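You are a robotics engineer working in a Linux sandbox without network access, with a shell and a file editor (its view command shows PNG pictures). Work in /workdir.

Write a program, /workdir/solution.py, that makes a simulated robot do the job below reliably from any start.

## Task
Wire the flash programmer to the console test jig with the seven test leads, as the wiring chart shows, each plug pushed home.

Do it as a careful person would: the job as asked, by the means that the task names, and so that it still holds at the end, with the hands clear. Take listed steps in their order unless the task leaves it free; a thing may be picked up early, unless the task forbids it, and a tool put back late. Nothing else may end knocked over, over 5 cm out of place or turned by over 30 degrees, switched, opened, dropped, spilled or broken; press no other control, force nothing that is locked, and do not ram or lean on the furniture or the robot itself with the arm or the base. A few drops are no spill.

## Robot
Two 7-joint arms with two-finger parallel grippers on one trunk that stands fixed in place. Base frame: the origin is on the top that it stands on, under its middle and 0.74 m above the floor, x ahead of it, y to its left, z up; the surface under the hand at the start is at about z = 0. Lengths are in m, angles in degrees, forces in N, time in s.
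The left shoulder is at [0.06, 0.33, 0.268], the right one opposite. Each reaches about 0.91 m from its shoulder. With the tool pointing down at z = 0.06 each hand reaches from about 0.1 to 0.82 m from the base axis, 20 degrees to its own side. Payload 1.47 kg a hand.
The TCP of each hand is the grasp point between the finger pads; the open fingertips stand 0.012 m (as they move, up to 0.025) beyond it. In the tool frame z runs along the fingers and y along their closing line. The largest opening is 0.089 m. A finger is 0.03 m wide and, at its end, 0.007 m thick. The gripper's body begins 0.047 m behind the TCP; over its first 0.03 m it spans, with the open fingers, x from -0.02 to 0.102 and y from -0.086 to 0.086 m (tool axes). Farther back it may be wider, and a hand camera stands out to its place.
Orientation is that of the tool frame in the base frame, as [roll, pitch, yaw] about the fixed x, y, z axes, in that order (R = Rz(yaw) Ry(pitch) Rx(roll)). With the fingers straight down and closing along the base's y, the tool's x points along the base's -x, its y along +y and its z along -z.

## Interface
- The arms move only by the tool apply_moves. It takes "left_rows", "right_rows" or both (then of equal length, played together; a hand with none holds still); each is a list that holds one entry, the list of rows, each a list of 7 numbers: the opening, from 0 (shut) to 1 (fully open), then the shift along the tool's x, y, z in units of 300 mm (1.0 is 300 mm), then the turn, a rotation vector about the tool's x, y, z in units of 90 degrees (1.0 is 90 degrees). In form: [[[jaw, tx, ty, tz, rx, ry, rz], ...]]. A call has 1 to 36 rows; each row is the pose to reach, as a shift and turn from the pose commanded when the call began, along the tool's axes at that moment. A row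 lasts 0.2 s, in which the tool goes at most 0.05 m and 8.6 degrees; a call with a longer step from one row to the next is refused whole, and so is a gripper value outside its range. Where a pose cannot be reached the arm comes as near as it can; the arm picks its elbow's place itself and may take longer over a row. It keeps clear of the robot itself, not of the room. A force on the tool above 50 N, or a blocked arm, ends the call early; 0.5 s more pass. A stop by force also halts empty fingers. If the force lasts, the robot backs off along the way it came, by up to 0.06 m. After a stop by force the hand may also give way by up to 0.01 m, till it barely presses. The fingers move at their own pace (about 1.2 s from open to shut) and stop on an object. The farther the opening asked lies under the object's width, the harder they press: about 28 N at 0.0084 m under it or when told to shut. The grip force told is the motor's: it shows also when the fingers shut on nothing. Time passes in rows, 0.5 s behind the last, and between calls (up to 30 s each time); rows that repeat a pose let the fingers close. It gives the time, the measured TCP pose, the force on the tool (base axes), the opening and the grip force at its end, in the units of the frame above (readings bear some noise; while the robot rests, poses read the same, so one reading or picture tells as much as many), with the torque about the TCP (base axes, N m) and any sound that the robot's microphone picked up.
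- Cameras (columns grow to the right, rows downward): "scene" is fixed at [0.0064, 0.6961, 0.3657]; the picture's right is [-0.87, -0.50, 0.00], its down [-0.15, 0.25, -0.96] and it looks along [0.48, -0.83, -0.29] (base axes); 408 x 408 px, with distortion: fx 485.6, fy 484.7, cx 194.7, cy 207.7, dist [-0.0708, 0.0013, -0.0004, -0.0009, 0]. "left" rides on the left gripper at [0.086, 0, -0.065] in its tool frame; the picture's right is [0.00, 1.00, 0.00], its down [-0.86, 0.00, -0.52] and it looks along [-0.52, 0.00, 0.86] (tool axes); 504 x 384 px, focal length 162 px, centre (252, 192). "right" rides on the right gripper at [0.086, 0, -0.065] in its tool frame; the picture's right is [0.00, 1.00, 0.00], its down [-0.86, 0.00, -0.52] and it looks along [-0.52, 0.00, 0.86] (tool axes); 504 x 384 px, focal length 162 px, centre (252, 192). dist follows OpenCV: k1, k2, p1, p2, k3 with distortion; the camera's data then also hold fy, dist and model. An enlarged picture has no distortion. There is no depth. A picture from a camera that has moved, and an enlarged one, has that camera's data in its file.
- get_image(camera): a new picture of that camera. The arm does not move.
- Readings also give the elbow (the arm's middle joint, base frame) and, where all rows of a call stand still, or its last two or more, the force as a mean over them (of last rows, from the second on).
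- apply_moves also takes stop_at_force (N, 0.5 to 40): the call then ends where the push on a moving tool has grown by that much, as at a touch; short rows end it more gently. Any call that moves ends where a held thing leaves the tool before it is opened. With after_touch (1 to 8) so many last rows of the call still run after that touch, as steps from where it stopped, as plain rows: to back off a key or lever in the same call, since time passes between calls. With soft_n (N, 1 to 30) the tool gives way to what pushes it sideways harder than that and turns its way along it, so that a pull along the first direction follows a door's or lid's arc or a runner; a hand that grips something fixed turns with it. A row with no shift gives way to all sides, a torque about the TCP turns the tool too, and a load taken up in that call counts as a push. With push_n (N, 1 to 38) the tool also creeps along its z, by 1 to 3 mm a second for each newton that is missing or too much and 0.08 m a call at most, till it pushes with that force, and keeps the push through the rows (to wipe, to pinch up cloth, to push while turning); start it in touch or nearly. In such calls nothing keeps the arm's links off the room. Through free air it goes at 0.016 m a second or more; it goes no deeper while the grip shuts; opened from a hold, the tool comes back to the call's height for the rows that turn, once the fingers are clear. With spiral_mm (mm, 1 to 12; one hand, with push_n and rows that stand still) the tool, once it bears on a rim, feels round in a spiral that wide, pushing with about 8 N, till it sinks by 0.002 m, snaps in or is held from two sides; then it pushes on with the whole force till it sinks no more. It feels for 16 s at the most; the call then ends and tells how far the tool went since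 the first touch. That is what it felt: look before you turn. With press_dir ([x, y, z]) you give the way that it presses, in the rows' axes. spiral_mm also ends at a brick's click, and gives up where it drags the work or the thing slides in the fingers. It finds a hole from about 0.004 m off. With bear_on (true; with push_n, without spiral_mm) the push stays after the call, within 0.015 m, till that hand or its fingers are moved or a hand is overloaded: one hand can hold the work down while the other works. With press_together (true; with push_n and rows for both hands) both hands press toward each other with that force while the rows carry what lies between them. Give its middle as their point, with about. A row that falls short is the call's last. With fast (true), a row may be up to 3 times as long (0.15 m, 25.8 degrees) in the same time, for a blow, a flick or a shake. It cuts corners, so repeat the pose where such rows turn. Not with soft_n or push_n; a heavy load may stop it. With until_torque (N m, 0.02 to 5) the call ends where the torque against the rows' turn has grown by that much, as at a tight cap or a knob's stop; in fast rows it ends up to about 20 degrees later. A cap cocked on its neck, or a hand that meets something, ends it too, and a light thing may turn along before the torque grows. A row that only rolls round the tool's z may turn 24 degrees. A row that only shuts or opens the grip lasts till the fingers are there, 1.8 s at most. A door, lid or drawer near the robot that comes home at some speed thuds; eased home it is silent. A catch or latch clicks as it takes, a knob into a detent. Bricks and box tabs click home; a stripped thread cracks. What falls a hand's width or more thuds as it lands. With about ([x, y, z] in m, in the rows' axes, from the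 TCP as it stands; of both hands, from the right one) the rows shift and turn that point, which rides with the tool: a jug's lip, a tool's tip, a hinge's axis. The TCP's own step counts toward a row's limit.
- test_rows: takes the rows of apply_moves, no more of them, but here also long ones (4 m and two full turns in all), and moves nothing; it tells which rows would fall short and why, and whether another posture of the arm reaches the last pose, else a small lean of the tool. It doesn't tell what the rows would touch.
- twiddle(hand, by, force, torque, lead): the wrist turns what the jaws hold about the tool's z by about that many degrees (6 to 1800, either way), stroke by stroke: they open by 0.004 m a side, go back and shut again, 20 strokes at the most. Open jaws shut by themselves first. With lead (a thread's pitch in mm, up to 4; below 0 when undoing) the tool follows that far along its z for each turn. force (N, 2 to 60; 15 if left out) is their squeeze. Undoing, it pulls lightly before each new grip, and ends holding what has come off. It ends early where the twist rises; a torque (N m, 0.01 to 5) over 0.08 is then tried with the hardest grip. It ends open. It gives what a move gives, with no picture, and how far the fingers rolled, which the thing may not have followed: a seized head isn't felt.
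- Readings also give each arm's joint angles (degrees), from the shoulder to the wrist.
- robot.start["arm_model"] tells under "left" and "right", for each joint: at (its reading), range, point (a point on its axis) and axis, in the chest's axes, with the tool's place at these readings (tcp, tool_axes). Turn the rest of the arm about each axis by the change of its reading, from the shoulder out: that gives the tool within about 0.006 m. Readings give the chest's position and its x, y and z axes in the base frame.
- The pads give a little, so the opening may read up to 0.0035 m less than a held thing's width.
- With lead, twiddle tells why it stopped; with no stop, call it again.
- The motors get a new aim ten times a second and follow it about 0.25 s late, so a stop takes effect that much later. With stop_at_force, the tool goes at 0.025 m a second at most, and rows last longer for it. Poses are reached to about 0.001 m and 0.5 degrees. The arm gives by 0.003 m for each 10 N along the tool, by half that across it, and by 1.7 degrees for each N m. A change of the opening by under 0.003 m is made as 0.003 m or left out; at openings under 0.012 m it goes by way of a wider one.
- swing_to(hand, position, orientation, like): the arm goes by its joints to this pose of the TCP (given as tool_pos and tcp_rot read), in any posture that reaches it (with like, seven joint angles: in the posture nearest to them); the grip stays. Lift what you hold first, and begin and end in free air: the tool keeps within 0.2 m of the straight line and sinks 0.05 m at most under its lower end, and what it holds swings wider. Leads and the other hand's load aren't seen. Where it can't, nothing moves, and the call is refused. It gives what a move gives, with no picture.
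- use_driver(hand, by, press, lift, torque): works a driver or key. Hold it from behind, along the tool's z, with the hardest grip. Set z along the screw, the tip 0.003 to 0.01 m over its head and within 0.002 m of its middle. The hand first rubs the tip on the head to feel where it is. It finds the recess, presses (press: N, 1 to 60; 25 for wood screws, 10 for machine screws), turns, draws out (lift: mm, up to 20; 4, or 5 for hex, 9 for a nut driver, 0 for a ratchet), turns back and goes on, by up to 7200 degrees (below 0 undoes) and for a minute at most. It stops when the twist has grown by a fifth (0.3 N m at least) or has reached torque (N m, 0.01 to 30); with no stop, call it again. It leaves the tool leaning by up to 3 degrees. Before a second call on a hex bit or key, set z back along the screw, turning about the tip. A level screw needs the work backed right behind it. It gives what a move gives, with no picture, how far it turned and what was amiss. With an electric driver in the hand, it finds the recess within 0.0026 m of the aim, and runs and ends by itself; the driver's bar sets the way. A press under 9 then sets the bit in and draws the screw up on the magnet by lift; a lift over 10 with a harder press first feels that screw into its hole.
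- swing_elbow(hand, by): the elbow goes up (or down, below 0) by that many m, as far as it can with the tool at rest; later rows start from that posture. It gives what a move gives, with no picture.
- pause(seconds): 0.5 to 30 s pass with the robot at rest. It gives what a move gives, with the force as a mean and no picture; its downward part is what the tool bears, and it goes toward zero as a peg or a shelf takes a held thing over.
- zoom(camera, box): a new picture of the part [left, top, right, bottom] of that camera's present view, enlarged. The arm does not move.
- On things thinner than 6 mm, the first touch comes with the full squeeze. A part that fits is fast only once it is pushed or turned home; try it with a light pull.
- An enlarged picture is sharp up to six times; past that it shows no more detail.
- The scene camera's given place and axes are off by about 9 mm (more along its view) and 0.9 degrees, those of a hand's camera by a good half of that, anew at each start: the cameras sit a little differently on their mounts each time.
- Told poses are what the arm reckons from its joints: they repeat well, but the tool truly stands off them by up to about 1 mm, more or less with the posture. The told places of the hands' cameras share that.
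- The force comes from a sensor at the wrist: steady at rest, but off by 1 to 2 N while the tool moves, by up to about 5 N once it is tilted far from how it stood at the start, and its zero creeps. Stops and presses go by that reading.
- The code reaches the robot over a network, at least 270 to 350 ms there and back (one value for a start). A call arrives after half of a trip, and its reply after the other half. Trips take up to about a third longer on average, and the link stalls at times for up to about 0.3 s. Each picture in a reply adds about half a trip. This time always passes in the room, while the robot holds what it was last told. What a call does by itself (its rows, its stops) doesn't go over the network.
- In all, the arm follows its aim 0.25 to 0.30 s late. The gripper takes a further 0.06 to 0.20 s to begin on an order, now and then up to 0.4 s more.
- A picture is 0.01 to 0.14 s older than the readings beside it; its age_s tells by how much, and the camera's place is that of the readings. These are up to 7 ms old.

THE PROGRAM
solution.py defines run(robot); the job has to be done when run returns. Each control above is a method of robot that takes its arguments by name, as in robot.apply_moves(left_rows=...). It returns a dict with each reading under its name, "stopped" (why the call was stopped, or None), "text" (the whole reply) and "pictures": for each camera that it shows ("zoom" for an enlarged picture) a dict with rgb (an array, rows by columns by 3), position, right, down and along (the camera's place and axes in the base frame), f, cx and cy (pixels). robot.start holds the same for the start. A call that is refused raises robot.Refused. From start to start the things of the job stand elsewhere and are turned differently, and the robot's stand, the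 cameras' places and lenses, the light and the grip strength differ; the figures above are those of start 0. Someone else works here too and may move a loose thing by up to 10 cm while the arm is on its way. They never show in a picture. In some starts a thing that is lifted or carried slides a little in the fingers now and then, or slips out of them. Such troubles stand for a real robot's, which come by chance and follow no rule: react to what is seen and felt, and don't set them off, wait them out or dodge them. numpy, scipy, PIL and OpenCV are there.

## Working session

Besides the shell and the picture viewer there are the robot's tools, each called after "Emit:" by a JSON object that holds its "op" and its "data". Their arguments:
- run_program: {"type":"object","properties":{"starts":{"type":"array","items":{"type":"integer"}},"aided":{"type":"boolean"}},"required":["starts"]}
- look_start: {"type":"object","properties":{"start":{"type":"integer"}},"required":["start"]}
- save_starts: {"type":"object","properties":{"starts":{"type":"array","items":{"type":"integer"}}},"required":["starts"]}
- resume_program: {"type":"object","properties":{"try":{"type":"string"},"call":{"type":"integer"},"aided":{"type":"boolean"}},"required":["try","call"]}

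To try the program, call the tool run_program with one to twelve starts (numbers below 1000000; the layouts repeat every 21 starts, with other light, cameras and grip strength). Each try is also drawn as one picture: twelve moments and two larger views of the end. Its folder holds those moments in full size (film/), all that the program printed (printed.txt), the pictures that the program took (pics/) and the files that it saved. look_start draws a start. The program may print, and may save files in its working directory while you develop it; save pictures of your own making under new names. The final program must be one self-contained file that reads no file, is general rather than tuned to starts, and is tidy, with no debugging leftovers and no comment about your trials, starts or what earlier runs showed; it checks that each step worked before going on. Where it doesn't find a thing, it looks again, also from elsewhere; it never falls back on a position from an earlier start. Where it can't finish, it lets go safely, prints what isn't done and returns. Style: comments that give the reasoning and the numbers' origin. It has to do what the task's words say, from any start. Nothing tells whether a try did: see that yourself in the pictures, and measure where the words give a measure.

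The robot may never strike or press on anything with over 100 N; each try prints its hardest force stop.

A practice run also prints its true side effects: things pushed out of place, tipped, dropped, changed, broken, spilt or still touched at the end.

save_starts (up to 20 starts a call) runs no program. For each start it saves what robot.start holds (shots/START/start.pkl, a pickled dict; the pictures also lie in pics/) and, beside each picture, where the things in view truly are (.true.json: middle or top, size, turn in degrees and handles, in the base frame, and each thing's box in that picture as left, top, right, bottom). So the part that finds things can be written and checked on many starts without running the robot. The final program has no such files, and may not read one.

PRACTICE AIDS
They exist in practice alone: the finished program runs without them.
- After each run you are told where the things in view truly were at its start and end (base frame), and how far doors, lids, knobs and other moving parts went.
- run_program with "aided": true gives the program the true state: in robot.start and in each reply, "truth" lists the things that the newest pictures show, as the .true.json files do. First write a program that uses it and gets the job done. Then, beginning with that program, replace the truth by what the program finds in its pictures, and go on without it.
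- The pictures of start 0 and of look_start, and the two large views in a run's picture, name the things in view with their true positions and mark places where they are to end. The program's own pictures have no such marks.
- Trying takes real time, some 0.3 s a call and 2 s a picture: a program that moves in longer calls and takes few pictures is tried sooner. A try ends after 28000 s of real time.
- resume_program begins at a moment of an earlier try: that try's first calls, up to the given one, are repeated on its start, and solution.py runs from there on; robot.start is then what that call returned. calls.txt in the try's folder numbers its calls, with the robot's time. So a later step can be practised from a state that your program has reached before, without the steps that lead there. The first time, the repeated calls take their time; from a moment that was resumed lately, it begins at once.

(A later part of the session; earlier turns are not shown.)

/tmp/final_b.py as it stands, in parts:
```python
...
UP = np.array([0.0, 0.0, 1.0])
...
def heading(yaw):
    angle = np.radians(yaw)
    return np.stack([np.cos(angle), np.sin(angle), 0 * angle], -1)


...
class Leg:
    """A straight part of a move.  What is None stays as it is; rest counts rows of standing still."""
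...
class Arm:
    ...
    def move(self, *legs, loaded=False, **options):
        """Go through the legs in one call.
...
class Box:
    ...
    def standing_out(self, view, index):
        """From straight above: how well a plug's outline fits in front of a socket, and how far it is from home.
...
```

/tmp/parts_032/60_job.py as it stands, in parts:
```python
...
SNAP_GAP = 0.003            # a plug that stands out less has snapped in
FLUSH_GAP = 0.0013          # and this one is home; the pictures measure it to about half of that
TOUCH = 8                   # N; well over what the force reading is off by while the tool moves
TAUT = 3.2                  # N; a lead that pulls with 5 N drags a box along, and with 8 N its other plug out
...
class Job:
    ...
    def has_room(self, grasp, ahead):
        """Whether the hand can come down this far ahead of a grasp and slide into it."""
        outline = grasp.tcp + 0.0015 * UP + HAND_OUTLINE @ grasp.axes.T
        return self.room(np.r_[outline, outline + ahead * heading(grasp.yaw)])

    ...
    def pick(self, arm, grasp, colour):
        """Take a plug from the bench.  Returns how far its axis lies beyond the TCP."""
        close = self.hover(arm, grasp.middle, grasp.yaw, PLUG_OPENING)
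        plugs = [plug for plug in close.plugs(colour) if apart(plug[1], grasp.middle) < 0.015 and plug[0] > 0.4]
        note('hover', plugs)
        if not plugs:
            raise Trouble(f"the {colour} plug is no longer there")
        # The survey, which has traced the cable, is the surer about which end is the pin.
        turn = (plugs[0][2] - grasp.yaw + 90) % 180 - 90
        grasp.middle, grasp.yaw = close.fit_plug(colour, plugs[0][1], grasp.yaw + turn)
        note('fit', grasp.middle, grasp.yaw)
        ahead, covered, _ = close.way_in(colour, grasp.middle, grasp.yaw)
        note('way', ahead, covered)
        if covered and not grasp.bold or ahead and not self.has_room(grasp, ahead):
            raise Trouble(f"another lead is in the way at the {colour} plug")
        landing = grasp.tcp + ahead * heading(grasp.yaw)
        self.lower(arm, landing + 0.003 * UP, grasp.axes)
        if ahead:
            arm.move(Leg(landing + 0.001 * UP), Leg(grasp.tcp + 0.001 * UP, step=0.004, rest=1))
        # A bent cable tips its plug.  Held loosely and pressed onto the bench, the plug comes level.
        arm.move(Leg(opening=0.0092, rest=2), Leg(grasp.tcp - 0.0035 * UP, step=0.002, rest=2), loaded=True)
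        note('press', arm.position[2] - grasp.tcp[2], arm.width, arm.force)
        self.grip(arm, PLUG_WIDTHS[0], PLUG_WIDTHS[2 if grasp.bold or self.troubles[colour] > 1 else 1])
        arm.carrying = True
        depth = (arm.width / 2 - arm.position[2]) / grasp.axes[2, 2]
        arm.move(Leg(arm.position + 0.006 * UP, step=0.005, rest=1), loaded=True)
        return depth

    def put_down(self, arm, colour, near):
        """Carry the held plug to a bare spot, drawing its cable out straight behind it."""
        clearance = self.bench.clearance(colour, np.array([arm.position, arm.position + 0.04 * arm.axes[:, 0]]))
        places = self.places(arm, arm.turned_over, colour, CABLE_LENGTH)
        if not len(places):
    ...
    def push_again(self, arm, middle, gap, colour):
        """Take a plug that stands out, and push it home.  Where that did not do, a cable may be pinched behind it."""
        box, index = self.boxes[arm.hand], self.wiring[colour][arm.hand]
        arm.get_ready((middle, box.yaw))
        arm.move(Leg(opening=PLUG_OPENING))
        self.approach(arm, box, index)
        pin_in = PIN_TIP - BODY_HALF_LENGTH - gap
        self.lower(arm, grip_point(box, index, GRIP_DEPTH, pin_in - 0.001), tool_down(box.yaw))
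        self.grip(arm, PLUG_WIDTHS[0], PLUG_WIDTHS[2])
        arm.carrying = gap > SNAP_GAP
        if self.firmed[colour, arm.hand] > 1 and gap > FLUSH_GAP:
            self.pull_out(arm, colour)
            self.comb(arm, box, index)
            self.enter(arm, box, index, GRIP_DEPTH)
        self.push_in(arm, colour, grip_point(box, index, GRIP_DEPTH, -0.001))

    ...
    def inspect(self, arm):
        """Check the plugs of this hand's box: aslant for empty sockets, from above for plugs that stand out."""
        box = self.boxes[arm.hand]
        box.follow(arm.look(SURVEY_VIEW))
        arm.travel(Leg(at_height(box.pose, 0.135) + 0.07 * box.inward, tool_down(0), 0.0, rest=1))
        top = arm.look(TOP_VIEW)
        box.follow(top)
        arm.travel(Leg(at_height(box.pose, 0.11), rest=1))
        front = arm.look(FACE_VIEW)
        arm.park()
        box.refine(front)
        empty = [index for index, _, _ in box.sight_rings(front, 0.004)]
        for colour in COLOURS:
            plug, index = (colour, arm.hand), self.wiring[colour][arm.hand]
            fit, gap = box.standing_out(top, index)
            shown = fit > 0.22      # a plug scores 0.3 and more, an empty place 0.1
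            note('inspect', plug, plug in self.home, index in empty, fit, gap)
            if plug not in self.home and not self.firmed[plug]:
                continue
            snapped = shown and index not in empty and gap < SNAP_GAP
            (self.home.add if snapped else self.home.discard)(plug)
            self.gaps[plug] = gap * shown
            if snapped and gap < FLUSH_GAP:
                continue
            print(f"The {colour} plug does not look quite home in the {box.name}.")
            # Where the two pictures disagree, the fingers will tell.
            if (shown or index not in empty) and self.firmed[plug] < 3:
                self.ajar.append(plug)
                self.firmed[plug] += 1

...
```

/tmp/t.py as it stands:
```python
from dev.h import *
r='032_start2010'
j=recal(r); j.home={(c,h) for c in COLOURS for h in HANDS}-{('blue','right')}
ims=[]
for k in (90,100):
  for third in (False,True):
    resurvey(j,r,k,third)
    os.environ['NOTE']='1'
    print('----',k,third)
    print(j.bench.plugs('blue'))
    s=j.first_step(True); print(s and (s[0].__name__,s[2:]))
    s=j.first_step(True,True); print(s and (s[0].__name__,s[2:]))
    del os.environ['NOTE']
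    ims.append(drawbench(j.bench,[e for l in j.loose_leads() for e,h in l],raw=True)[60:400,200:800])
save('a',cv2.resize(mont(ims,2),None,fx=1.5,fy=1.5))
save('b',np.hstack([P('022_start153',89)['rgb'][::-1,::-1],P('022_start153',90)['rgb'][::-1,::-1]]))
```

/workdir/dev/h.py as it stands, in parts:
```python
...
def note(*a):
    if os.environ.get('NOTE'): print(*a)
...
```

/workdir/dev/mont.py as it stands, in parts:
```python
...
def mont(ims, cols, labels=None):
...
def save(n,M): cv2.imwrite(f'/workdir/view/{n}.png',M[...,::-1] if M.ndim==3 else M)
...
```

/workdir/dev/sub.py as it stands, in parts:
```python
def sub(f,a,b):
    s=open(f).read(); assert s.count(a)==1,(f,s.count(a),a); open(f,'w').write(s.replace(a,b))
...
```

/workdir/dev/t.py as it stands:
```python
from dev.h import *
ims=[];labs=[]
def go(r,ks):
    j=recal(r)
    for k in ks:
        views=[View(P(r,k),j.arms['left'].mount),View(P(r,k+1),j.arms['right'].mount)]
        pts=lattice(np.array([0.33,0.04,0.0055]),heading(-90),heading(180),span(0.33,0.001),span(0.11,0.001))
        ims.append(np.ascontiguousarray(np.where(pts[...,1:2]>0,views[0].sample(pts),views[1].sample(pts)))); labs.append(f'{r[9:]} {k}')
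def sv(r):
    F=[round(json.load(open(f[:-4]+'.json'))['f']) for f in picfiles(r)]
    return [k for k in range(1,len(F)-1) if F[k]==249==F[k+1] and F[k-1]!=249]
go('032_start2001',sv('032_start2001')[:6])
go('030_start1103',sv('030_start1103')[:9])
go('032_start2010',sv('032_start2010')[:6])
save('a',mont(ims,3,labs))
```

View /workdir/view/a.png

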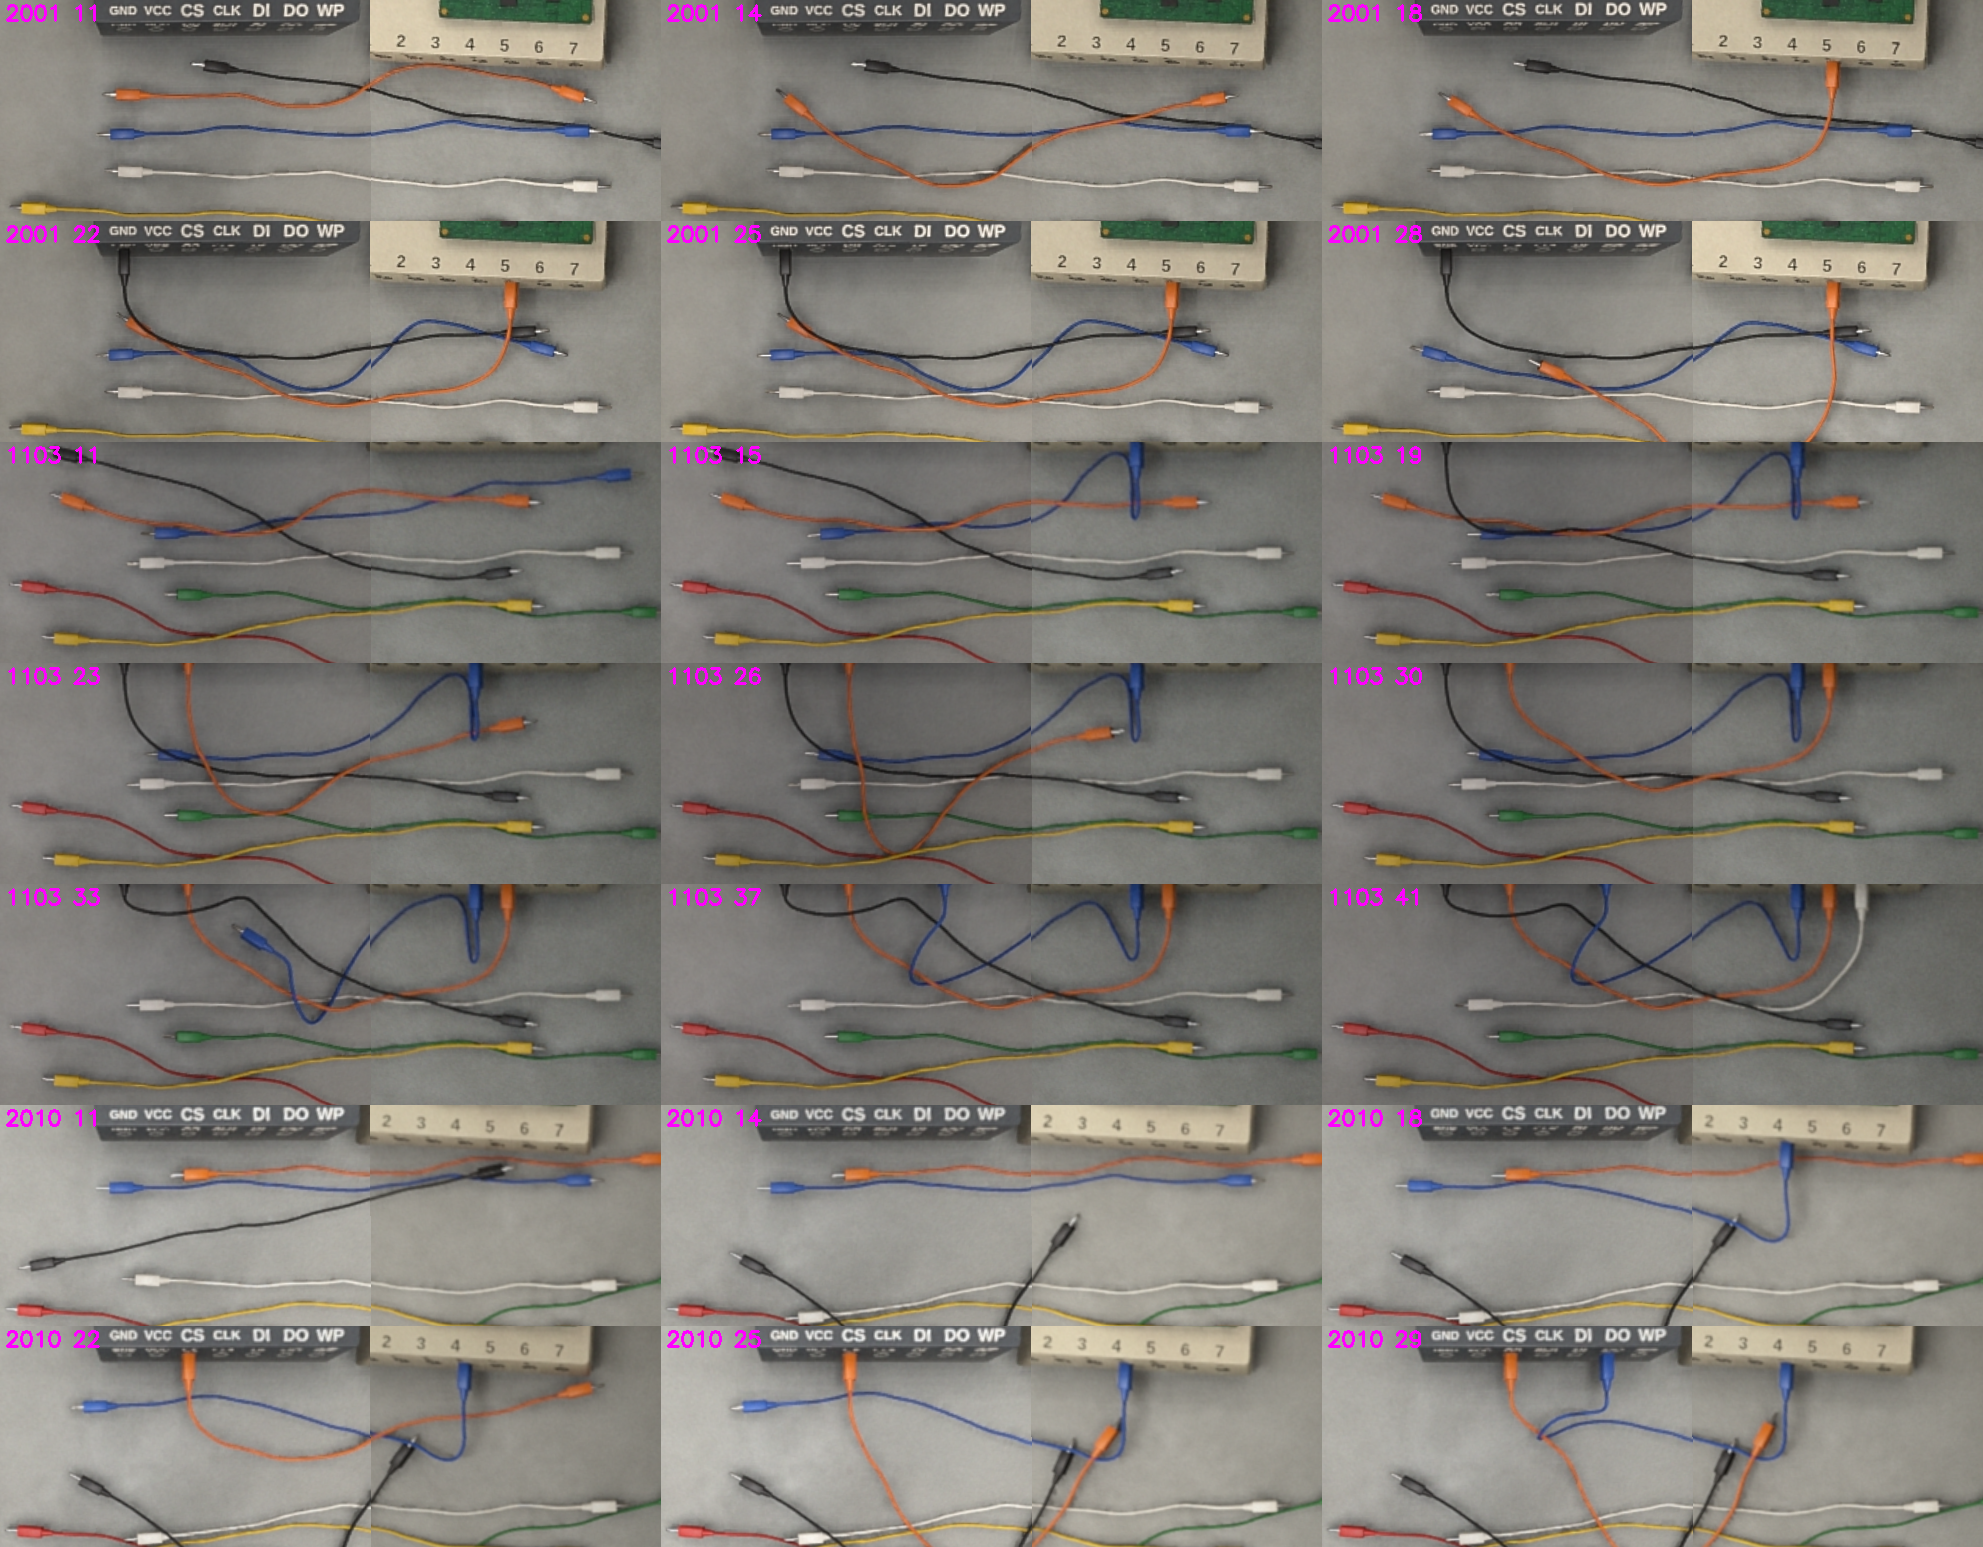

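```bash
cd /workdir && sed -i '/^go(/d; /^save/d' dev/t.py && cat >> dev/t.py <<'E'
go('032_start2001',sv('032_start2001')[5:11])
go('032_start2010',sv('032_start2010')[6:18])
save('a',mont(ims,3,labs))
E
python -m dev.t; grep -n "STEP" runs/030_start1103/log.txt | sed -n 5,8p | cut -c1-250
```

```text
244:STEP connect right [ 0.37   -0.068   0.0055] [Grasp(middle=array([ 0.37  , -0.068 ,  0.0055]), yaw=np.float64(282.0), roll=0, bold=False), 'orange']
292:STEP connect left [0.3482 0.2    0.0055] [Grasp(middle=array([0.3482, 0.2   , 0.0055]), yaw=np.float64(84.0), roll=0, bold=False), 'blue']
329:STEP connect left [0.3862 0.1166 0.0055] [Grasp(middle=array([0.3862, 0.1166, 0.0055]), yaw=np.float64(54.0), roll=0, bold=False), 'blue']
376:STEP connect right [ 0.329  -0.237   0.0055] [Grasp(middle=array([ 0.329 , -0.237 ,  0.0055]), yaw=np.float64(270.0), roll=0, bold=False), 'white']
```

View /workdir/view/a.png

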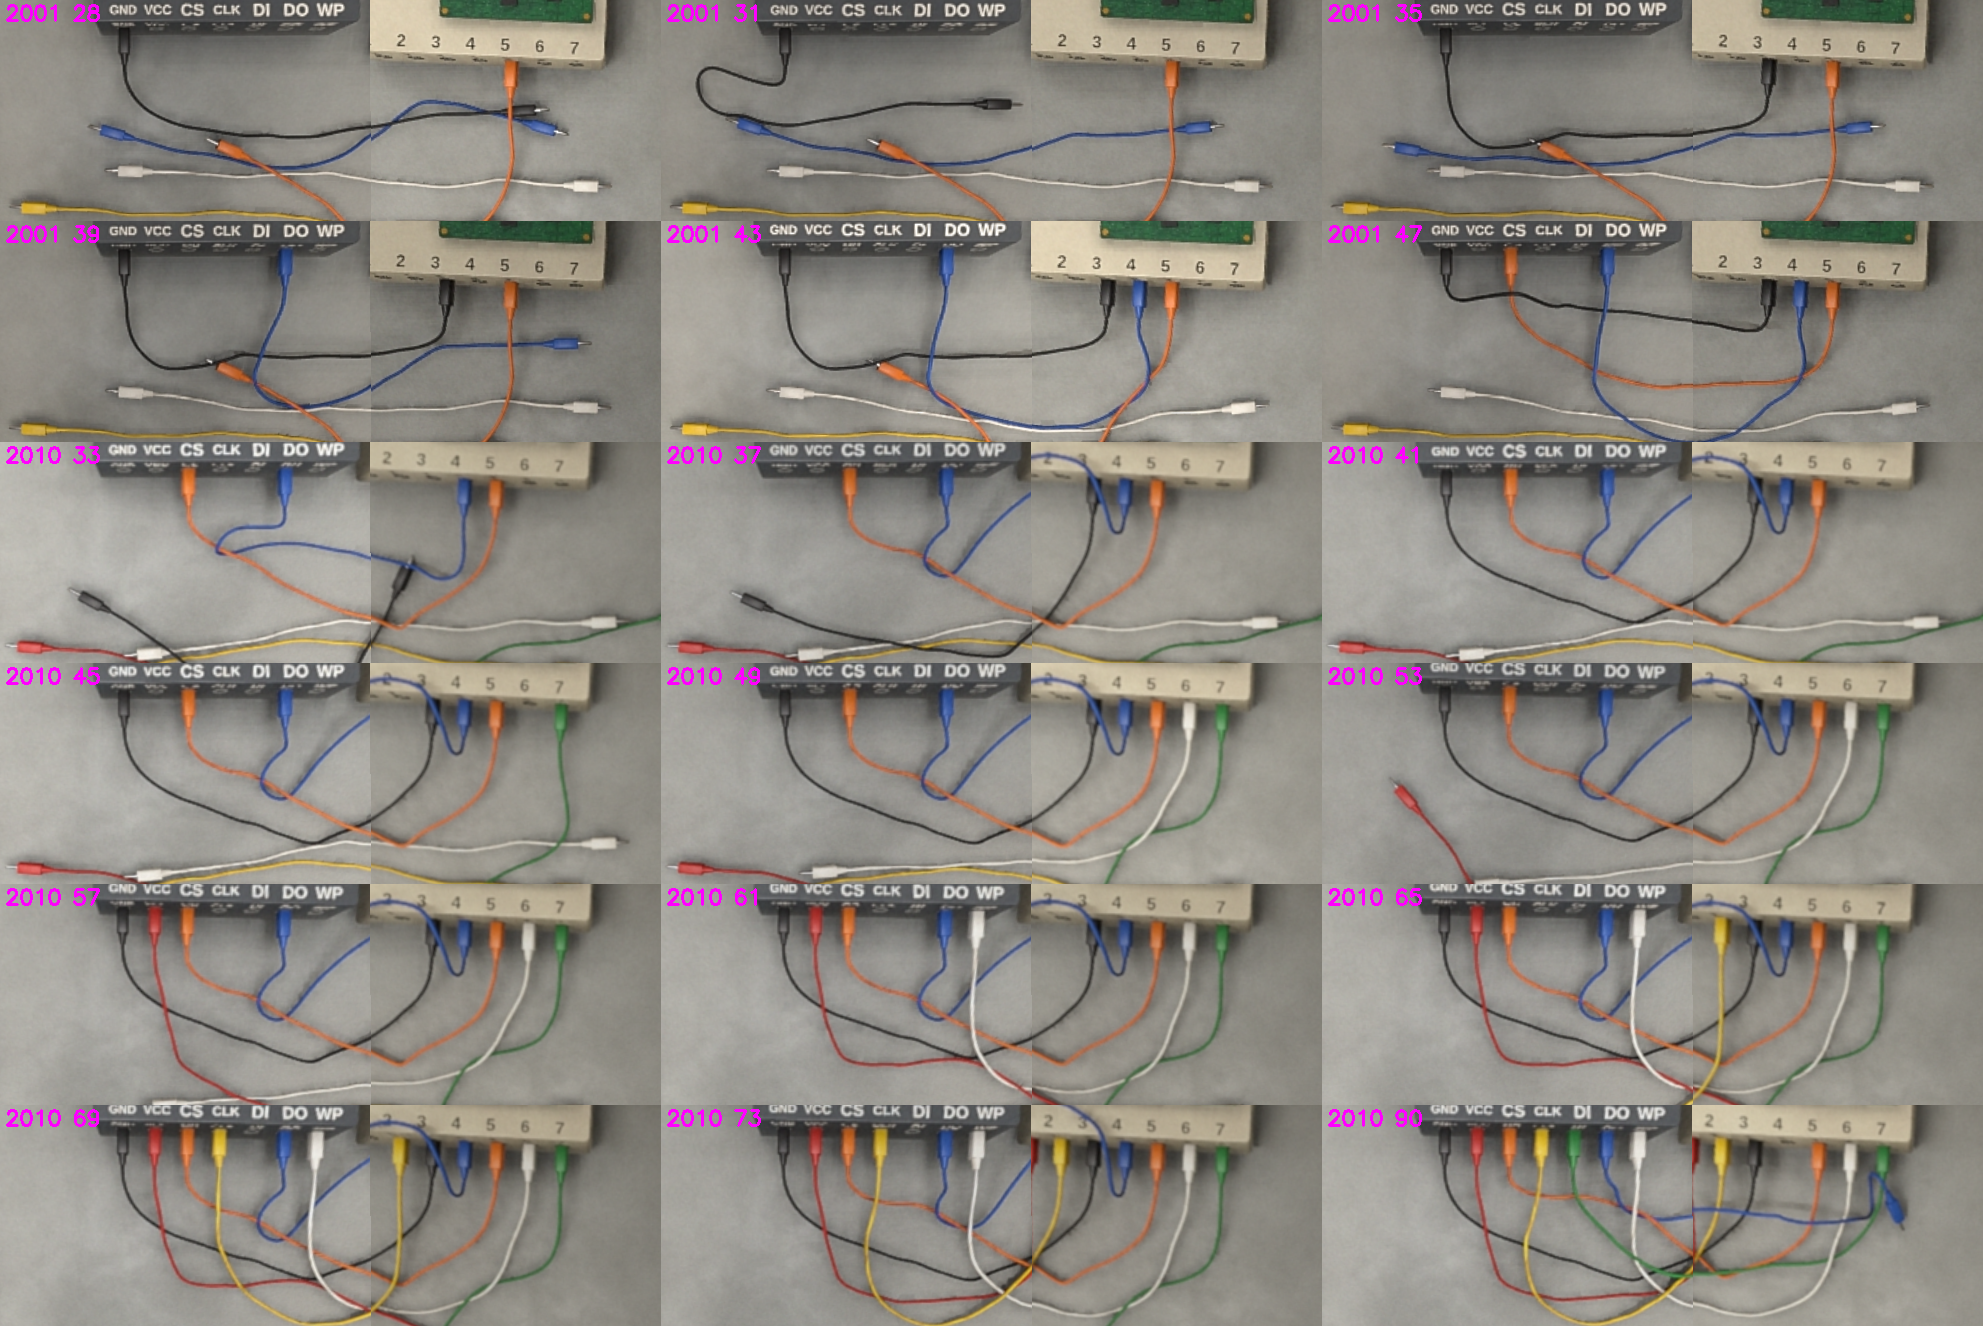

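```bash
cd /workdir && cat dev/rec.py | head -60; for f in runs/02[23]*/log.txt runs/030*/log.txt; do grep -H "^press" $f; done | sed 's/[][]/ /g' | awk '{print $NF, $0}' | sort -rn | head -12; grep -il "above 50\|50 N" runs/02[23]*/log.txt runs/030*/log.txt
```

```text
# ---- development recorder (not part of the final program)
import time as _time, builtins as _b
_log = open('log.txt', 'w')
np.set_printoptions(precision=4, suppress=True, linewidth=200)
def note(*a):
    _log.write(' '.join(('%.4f' % x if isinstance(x, (float, np.floating)) else str(x)) for x in a) + '\n'); _log.flush()
def print(*a):
    note('PRINT', *a)
    if str(a[0]).startswith(('Not', 'All')): _b.print(a[0][:60])
class _Rec:
    def __init__(s, r): s._r = r; s.start = r.start; s.Refused = r.Refused; s.n = 0; s.pics = 0; s.t0 = _time.time(); s.cpu = _time.process_time()
    def __getattr__(s, name):
        f = getattr(s._r, name)
        def g(**kw):
            c = _time.process_time() - s.cpu
            try: r = f(**kw)
            except s._r.Refused as e:
                note('  REFUSED', name, str(e)[:300]); raise
            s.n += 1; s.cpu = _time.process_time()
            if name in ('zoom', 'get_image'):
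                note(f'  #{s.n} pic {s.pics} {kw["camera"]} {kw.get("box")} cpu {c:.1f}'); s.pics += 1
            elif 'time' in r:
                h = kw.get('hand') or ('left' if 'left_rows' in kw else 'right')
                ex = [l for l in r['text'].split('\n') if not l.startswith(('left_', 'right_', 'chest', 'time', 'left joints', 'right joints', 'stops so'))]
                note(f'  #{s.n} {name[:5]} {h[0]} t={r["time"]} real={_time.time()-s.t0:.0f} cpu {c:.1f}', r[h+'_tool_pos'], r[h+'_tcp_rot'], 'F', r.get(h+'_mean force', r[h+'_wrist_force']), 'w', r[h+'_grip_width'], 'el', r[h+'_elbow'][1], 'j', [round(x) for x in r[h+'_joint angles'][4:]], [e[:110] for e in ex] or '')
            return r
        return g
_run = run
def run(robot):
    try: _run(_Rec(robot))
    except BaseException:
        import traceback; note(traceback.format_exc()); raise
_dumps = []
def dump(job):
    import pickle
    if not _dumps:
        pickle.dump(({h: a.mount for h, a in job.arms.items()}, {h: (b.pose, b.labels, b.top) for h, b in job.boxes.items()}), open('cal.pkl', 'wb'))
    _dumps.append(dict(pic=job.robot.pics - 2, n=len(job.bench.views), troubles=dict(job.troubles), poses={h: b.pose.copy() for h, b in job.boxes.items()}, home=set(job.home), failures=list(job.failures), wiring=job.wiring))
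    pickle.dump(_dumps, open('surveys.pkl', 'wb'))
    note('SURVEY', len(_dumps) - 1, 'h', len(job.home))
43.32 runs/030_start173/log.txt:press 0.0024 0.0112  -10.93  13.29  43.32 
26.91 runs/022_start153/log.txt:press -0.0011 0.0112  -10.53  -7.42  26.91 
24.43 runs/022_start155/log.txt:press 0.0026 0.0115  -8.85  3.51 24.43 
23.41 runs/030_start1058/log.txt:press 0.0021 0.0115  -7.58  4.82 23.41 
20.09 runs/030_start1056/log.txt:press 0.0020 0.0116  -6.04  3.08 20.09 
19.97 runs/030_start1058/log.txt:press -0.0004 0.0108  -4.64  2.01 19.97 
19.62 runs/030_start1063/log.txt:press 0.0021 0.0107  -2.33 -1.84 19.62 
19.03 runs/030_start1029/log.txt:press 0.0021 0.0109  -4.24  3.94 19.03 
18.9 runs/022_start149/log.txt:press 0.0025 0.0108  -2.87  2.12 18.9  
18.88 runs/030_start1056/log.txt:press 0.0031 0.0108  -5.54 -2.95 18.88 
18.72 runs/030_start1056/log.txt:press 0.0019 0.0108  -4.37 -4.27 18.72 
18.65 runs/030_start1056/log.txt:press 0.0034 0.0108  -7.11  0.01 18.65 
runs/030_start173/log.txt
```

```bash
cd /workdir && grep -B14 -A2 "^press.*43.32" runs/030_start173/log.txt | grep -v "cand\|follow" | cut -c1-260; grep -h "STEP connect" runs/02[23]*/log.txt runs/030*/log.txt | grep -vc "roll=0"; grep -H "STEP connect" runs/02[23]*/log.txt runs/030*/log.txt | grep -v "roll=0" | cut -c1-75
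```

```text
STEP connect left [0.3292 0.132  0.0055] [Grasp(middle=array([0.3292, 0.132 , 0.0055]), yaw=np.float64(84.0), roll=-10, bold=False), 'blue']
  #78 apply l t=170.9 real=282 cpu 2.6 [0.329, 0.1399, 0.0941] [179.6, 0.1, -96.2] F [0.1, 0.3, -0.1] w 0.0192 el 0.3129 j [10, 39, -69] 
  #79 pic 23 left [168, 100, 336, 228] cpu 0.0
hover [(np.float32(0.72365165), array([0.3282, 0.136 , 0.0055]), np.float64(90.0))]
fit [0.3284 0.1336 0.0055] 87.6394
way 0.0280 False
  #80 apply l t=176.3 real=289 cpu 0.2 [0.3263, 0.1543, 0.0309] [-170.0, 0.1, -92.3] F [0.4, 0.2, -0.1] w 0.0192 el 0.2970 j [-9, 10, -48] 
  #81 apply l t=179.1 real=299 cpu 0.0 [0.3254, 0.1263, 0.0286] [-169.5, 0.0, -92.2] F [0.2, 2.2, 3.5] w 0.0192 el 0.2960 j [-22, 11, -33] 
  #82 apply l t=182.2 real=311 cpu 0.0 [0.3268, 0.1242, 0.0296] [-170.2, 0.4, -92.3] F [-10.93, 13.29, 43.32] w 0.0112 el 0.2959 j [-20, 13, -35] ['stopped in row 8 (left hand): the force on the tool passed its limit at 50 N (the readings are from after the ']
press 0.0024 0.0112 [-10.93  13.29  43.32]
  #83 apply l t=183.9 real=318 cpu 0.0 [0.326, 0.1256, 0.0308] [-169.9, 0.4, -92.2] F [0.22, 0.37, -0.14] w 0.0112 el 0.2951 j [-19, 12, -36] 
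  #84 apply l t=185.3 real=324 cpu 0.0 [0.3252, 0.1267, 0.038] [-169.9, 0.4, -92.2] F [0.2, 0.4, -0.6] w 0.0112 el 0.2941 j [-10, 14, -42] 
23
runs/022_start149/log.txt:STEP connect left [0.417  0.173  0.0055] [Grasp(m
runs/022_start151/log.txt:STEP connect right [ 0.409  -0.305   0.0055] [Gra
runs/022_start153/log.txt:STEP connect right [ 0.3416 -0.184   0.0055] [Gra
runs/022_start153/log.txt:STEP connect left [0.3742 0.1539 0.0055] [Grasp(m
runs/022_start155/log.txt:STEP connect left [0.3781 0.1962 0.0055] [Grasp(m
runs/022_start155/log.txt:STEP connect left [0.38   0.338  0.0055] [Grasp(m
runs/022_start159/log.txt:STEP connect right [ 0.3944 -0.209   0.0055] [Gra
runs/022_start160/log.txt:STEP connect right [ 0.359  -0.337   0.0055] [Gra
runs/022_start165/log.txt:STEP connect right [ 0.173  -0.208   0.0055] [Gra
runs/030_start1029/log.txt:STEP connect right [ 0.393  -0.326   0.0055] [Gr
runs/030_start1029/log.txt:STEP connect right [ 0.1746 -0.2088  0.0055] [Gr
runs/030_start1043/log.txt:STEP connect left [0.12   0.056  0.0055] [Grasp(
runs/030_start1056/log.txt:STEP connect left [0.3742 0.1539 0.0055] [Grasp(
runs/030_start1057/log.txt:STEP connect left [0.2002 0.288  0.0055] [Grasp(
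runs/030_start1058/log.txt:STEP connect left [0.3782 0.1961 0.0055] [Grasp(
runs/030_start1063/log.txt:STEP connect right [ 0.359  -0.335   0.0055] [Gr
runs/030_start1069/log.txt:STEP connect right [ 0.397  -0.193   0.0055] [Gr
runs/030_start1069/log.txt:STEP connect left [0.4195 0.2544 0.0055] [Grasp(
runs/030_start1089/log.txt:STEP connect right [ 0.395  -0.105   0.0055] [Gr
runs/030_start1089/log.txt:STEP connect right [ 0.174  -0.209   0.0055] [Gr
runs/030_start1103/log.txt:STEP connect right [ 0.4072 -0.249   0.0055] [Gr
runs/030_start173/log.txt:STEP connect right [ 0.368  -0.194   0.0055] [Gra
runs/030_start173/log.txt:STEP connect left [0.3292 0.132  0.0055] [Grasp(m
```

```bash
cd /workdir && cat dev/sub.py && cat > dev/t2.py <<'E'
from dev.sub import *
sub(J,'''        arm.move(Leg(opening=0.0092, rest=2), Leg(grasp.tcp - 0.0035 * UP, step=0.002, rest=2), loaded=True)
''','''        sink = 0.0015 if grasp.roll else 0.0035         # a leaning hand has one fingertip 2 mm lower
        arm.move(Leg(opening=0.0092, rest=2), Leg(grasp.tcp - sink * UP, step=0.002, rest=2), loaded=True)
''')
sub(J,'''        arm.move(Leg(arm.position + 0.006 * UP, step=0.005, rest=1), loaded=True)
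        return depth
''','''        arm.move(Leg(arm.position + 0.006 * UP, step=0.005, rest=1), loaded=True)
        # A lead that lies across the pin would ride along to the box and get pinched there; backing out sheds it.
        if self.has_room(grasp, -BACK_OUT):
            arm.move(Leg(arm.position - BACK_OUT * heading(grasp.yaw), step=0.007), stop_at_force=TAUT)
            note('backed', arm.stopped)
        return depth
''')
sub(J,'''TOUCH = 8 ''','''BACK_OUT = 0.035            # about twice as far as a held plug sticks out of the fingers
TOUCH = 8 ''')
sub(J,'''        arm.carrying = gap > SNAP_GAP
''','')
sub(J,'''            shown = fit > 0.22      # a plug scores 0.3 and more, an empty place 0.1
''','''            shown = fit > 0.22      # a plug scores 0.3 and more, an empty place 0.1
            if fit < 0.45:          # a loop may lie over it; the slanting view then helps, though it reads 0.7 mm more
                gap = min(gap, box.standing_out(front, index)[1] - 0.0007)
''')
E
python -m dev.t2 && ./build.sh; grep -n "SNAP_GAP\|carrying" parts/60_job.py
```

```text
def sub(f,a,b):
    s=open(f).read(); assert s.count(a)==1,(f,s.count(a),a); open(f,'w').write(s.replace(a,b))
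def cut(f,a,b,new):
    s=open(f).read(); i=s.index(a); k=s.index(b,i) if b else len(s); open(f,'w').write(s[:i]+new+s[k:])
H,A,B,C,N,J=['/workdir/parts/'+n+'.py' for n in ('10_head','20_arm','30_box','40_chart','50_bench','60_job')]
built
31:SNAP_GAP = 0.003            # a plug that stands out less has snapped in
361:        arm.carrying = False
415:        arm.carrying = True
477:            arm.carrying = True
524:            arm.carrying = False
527:            if arm.carrying:
570:        stages = [(0, 0.010), (0, 0.014), *((pitch, 0.012) for pitch in pitches)] if arm.carrying else [(0, 0.012)]
581:        if arm.carrying and self.sounds[heard:][-1:] != ["snap"]:
586:        if arm.carrying and arm.width > 0.002:
615:            snapped = shown and index not in empty and gap < SNAP_GAP
```

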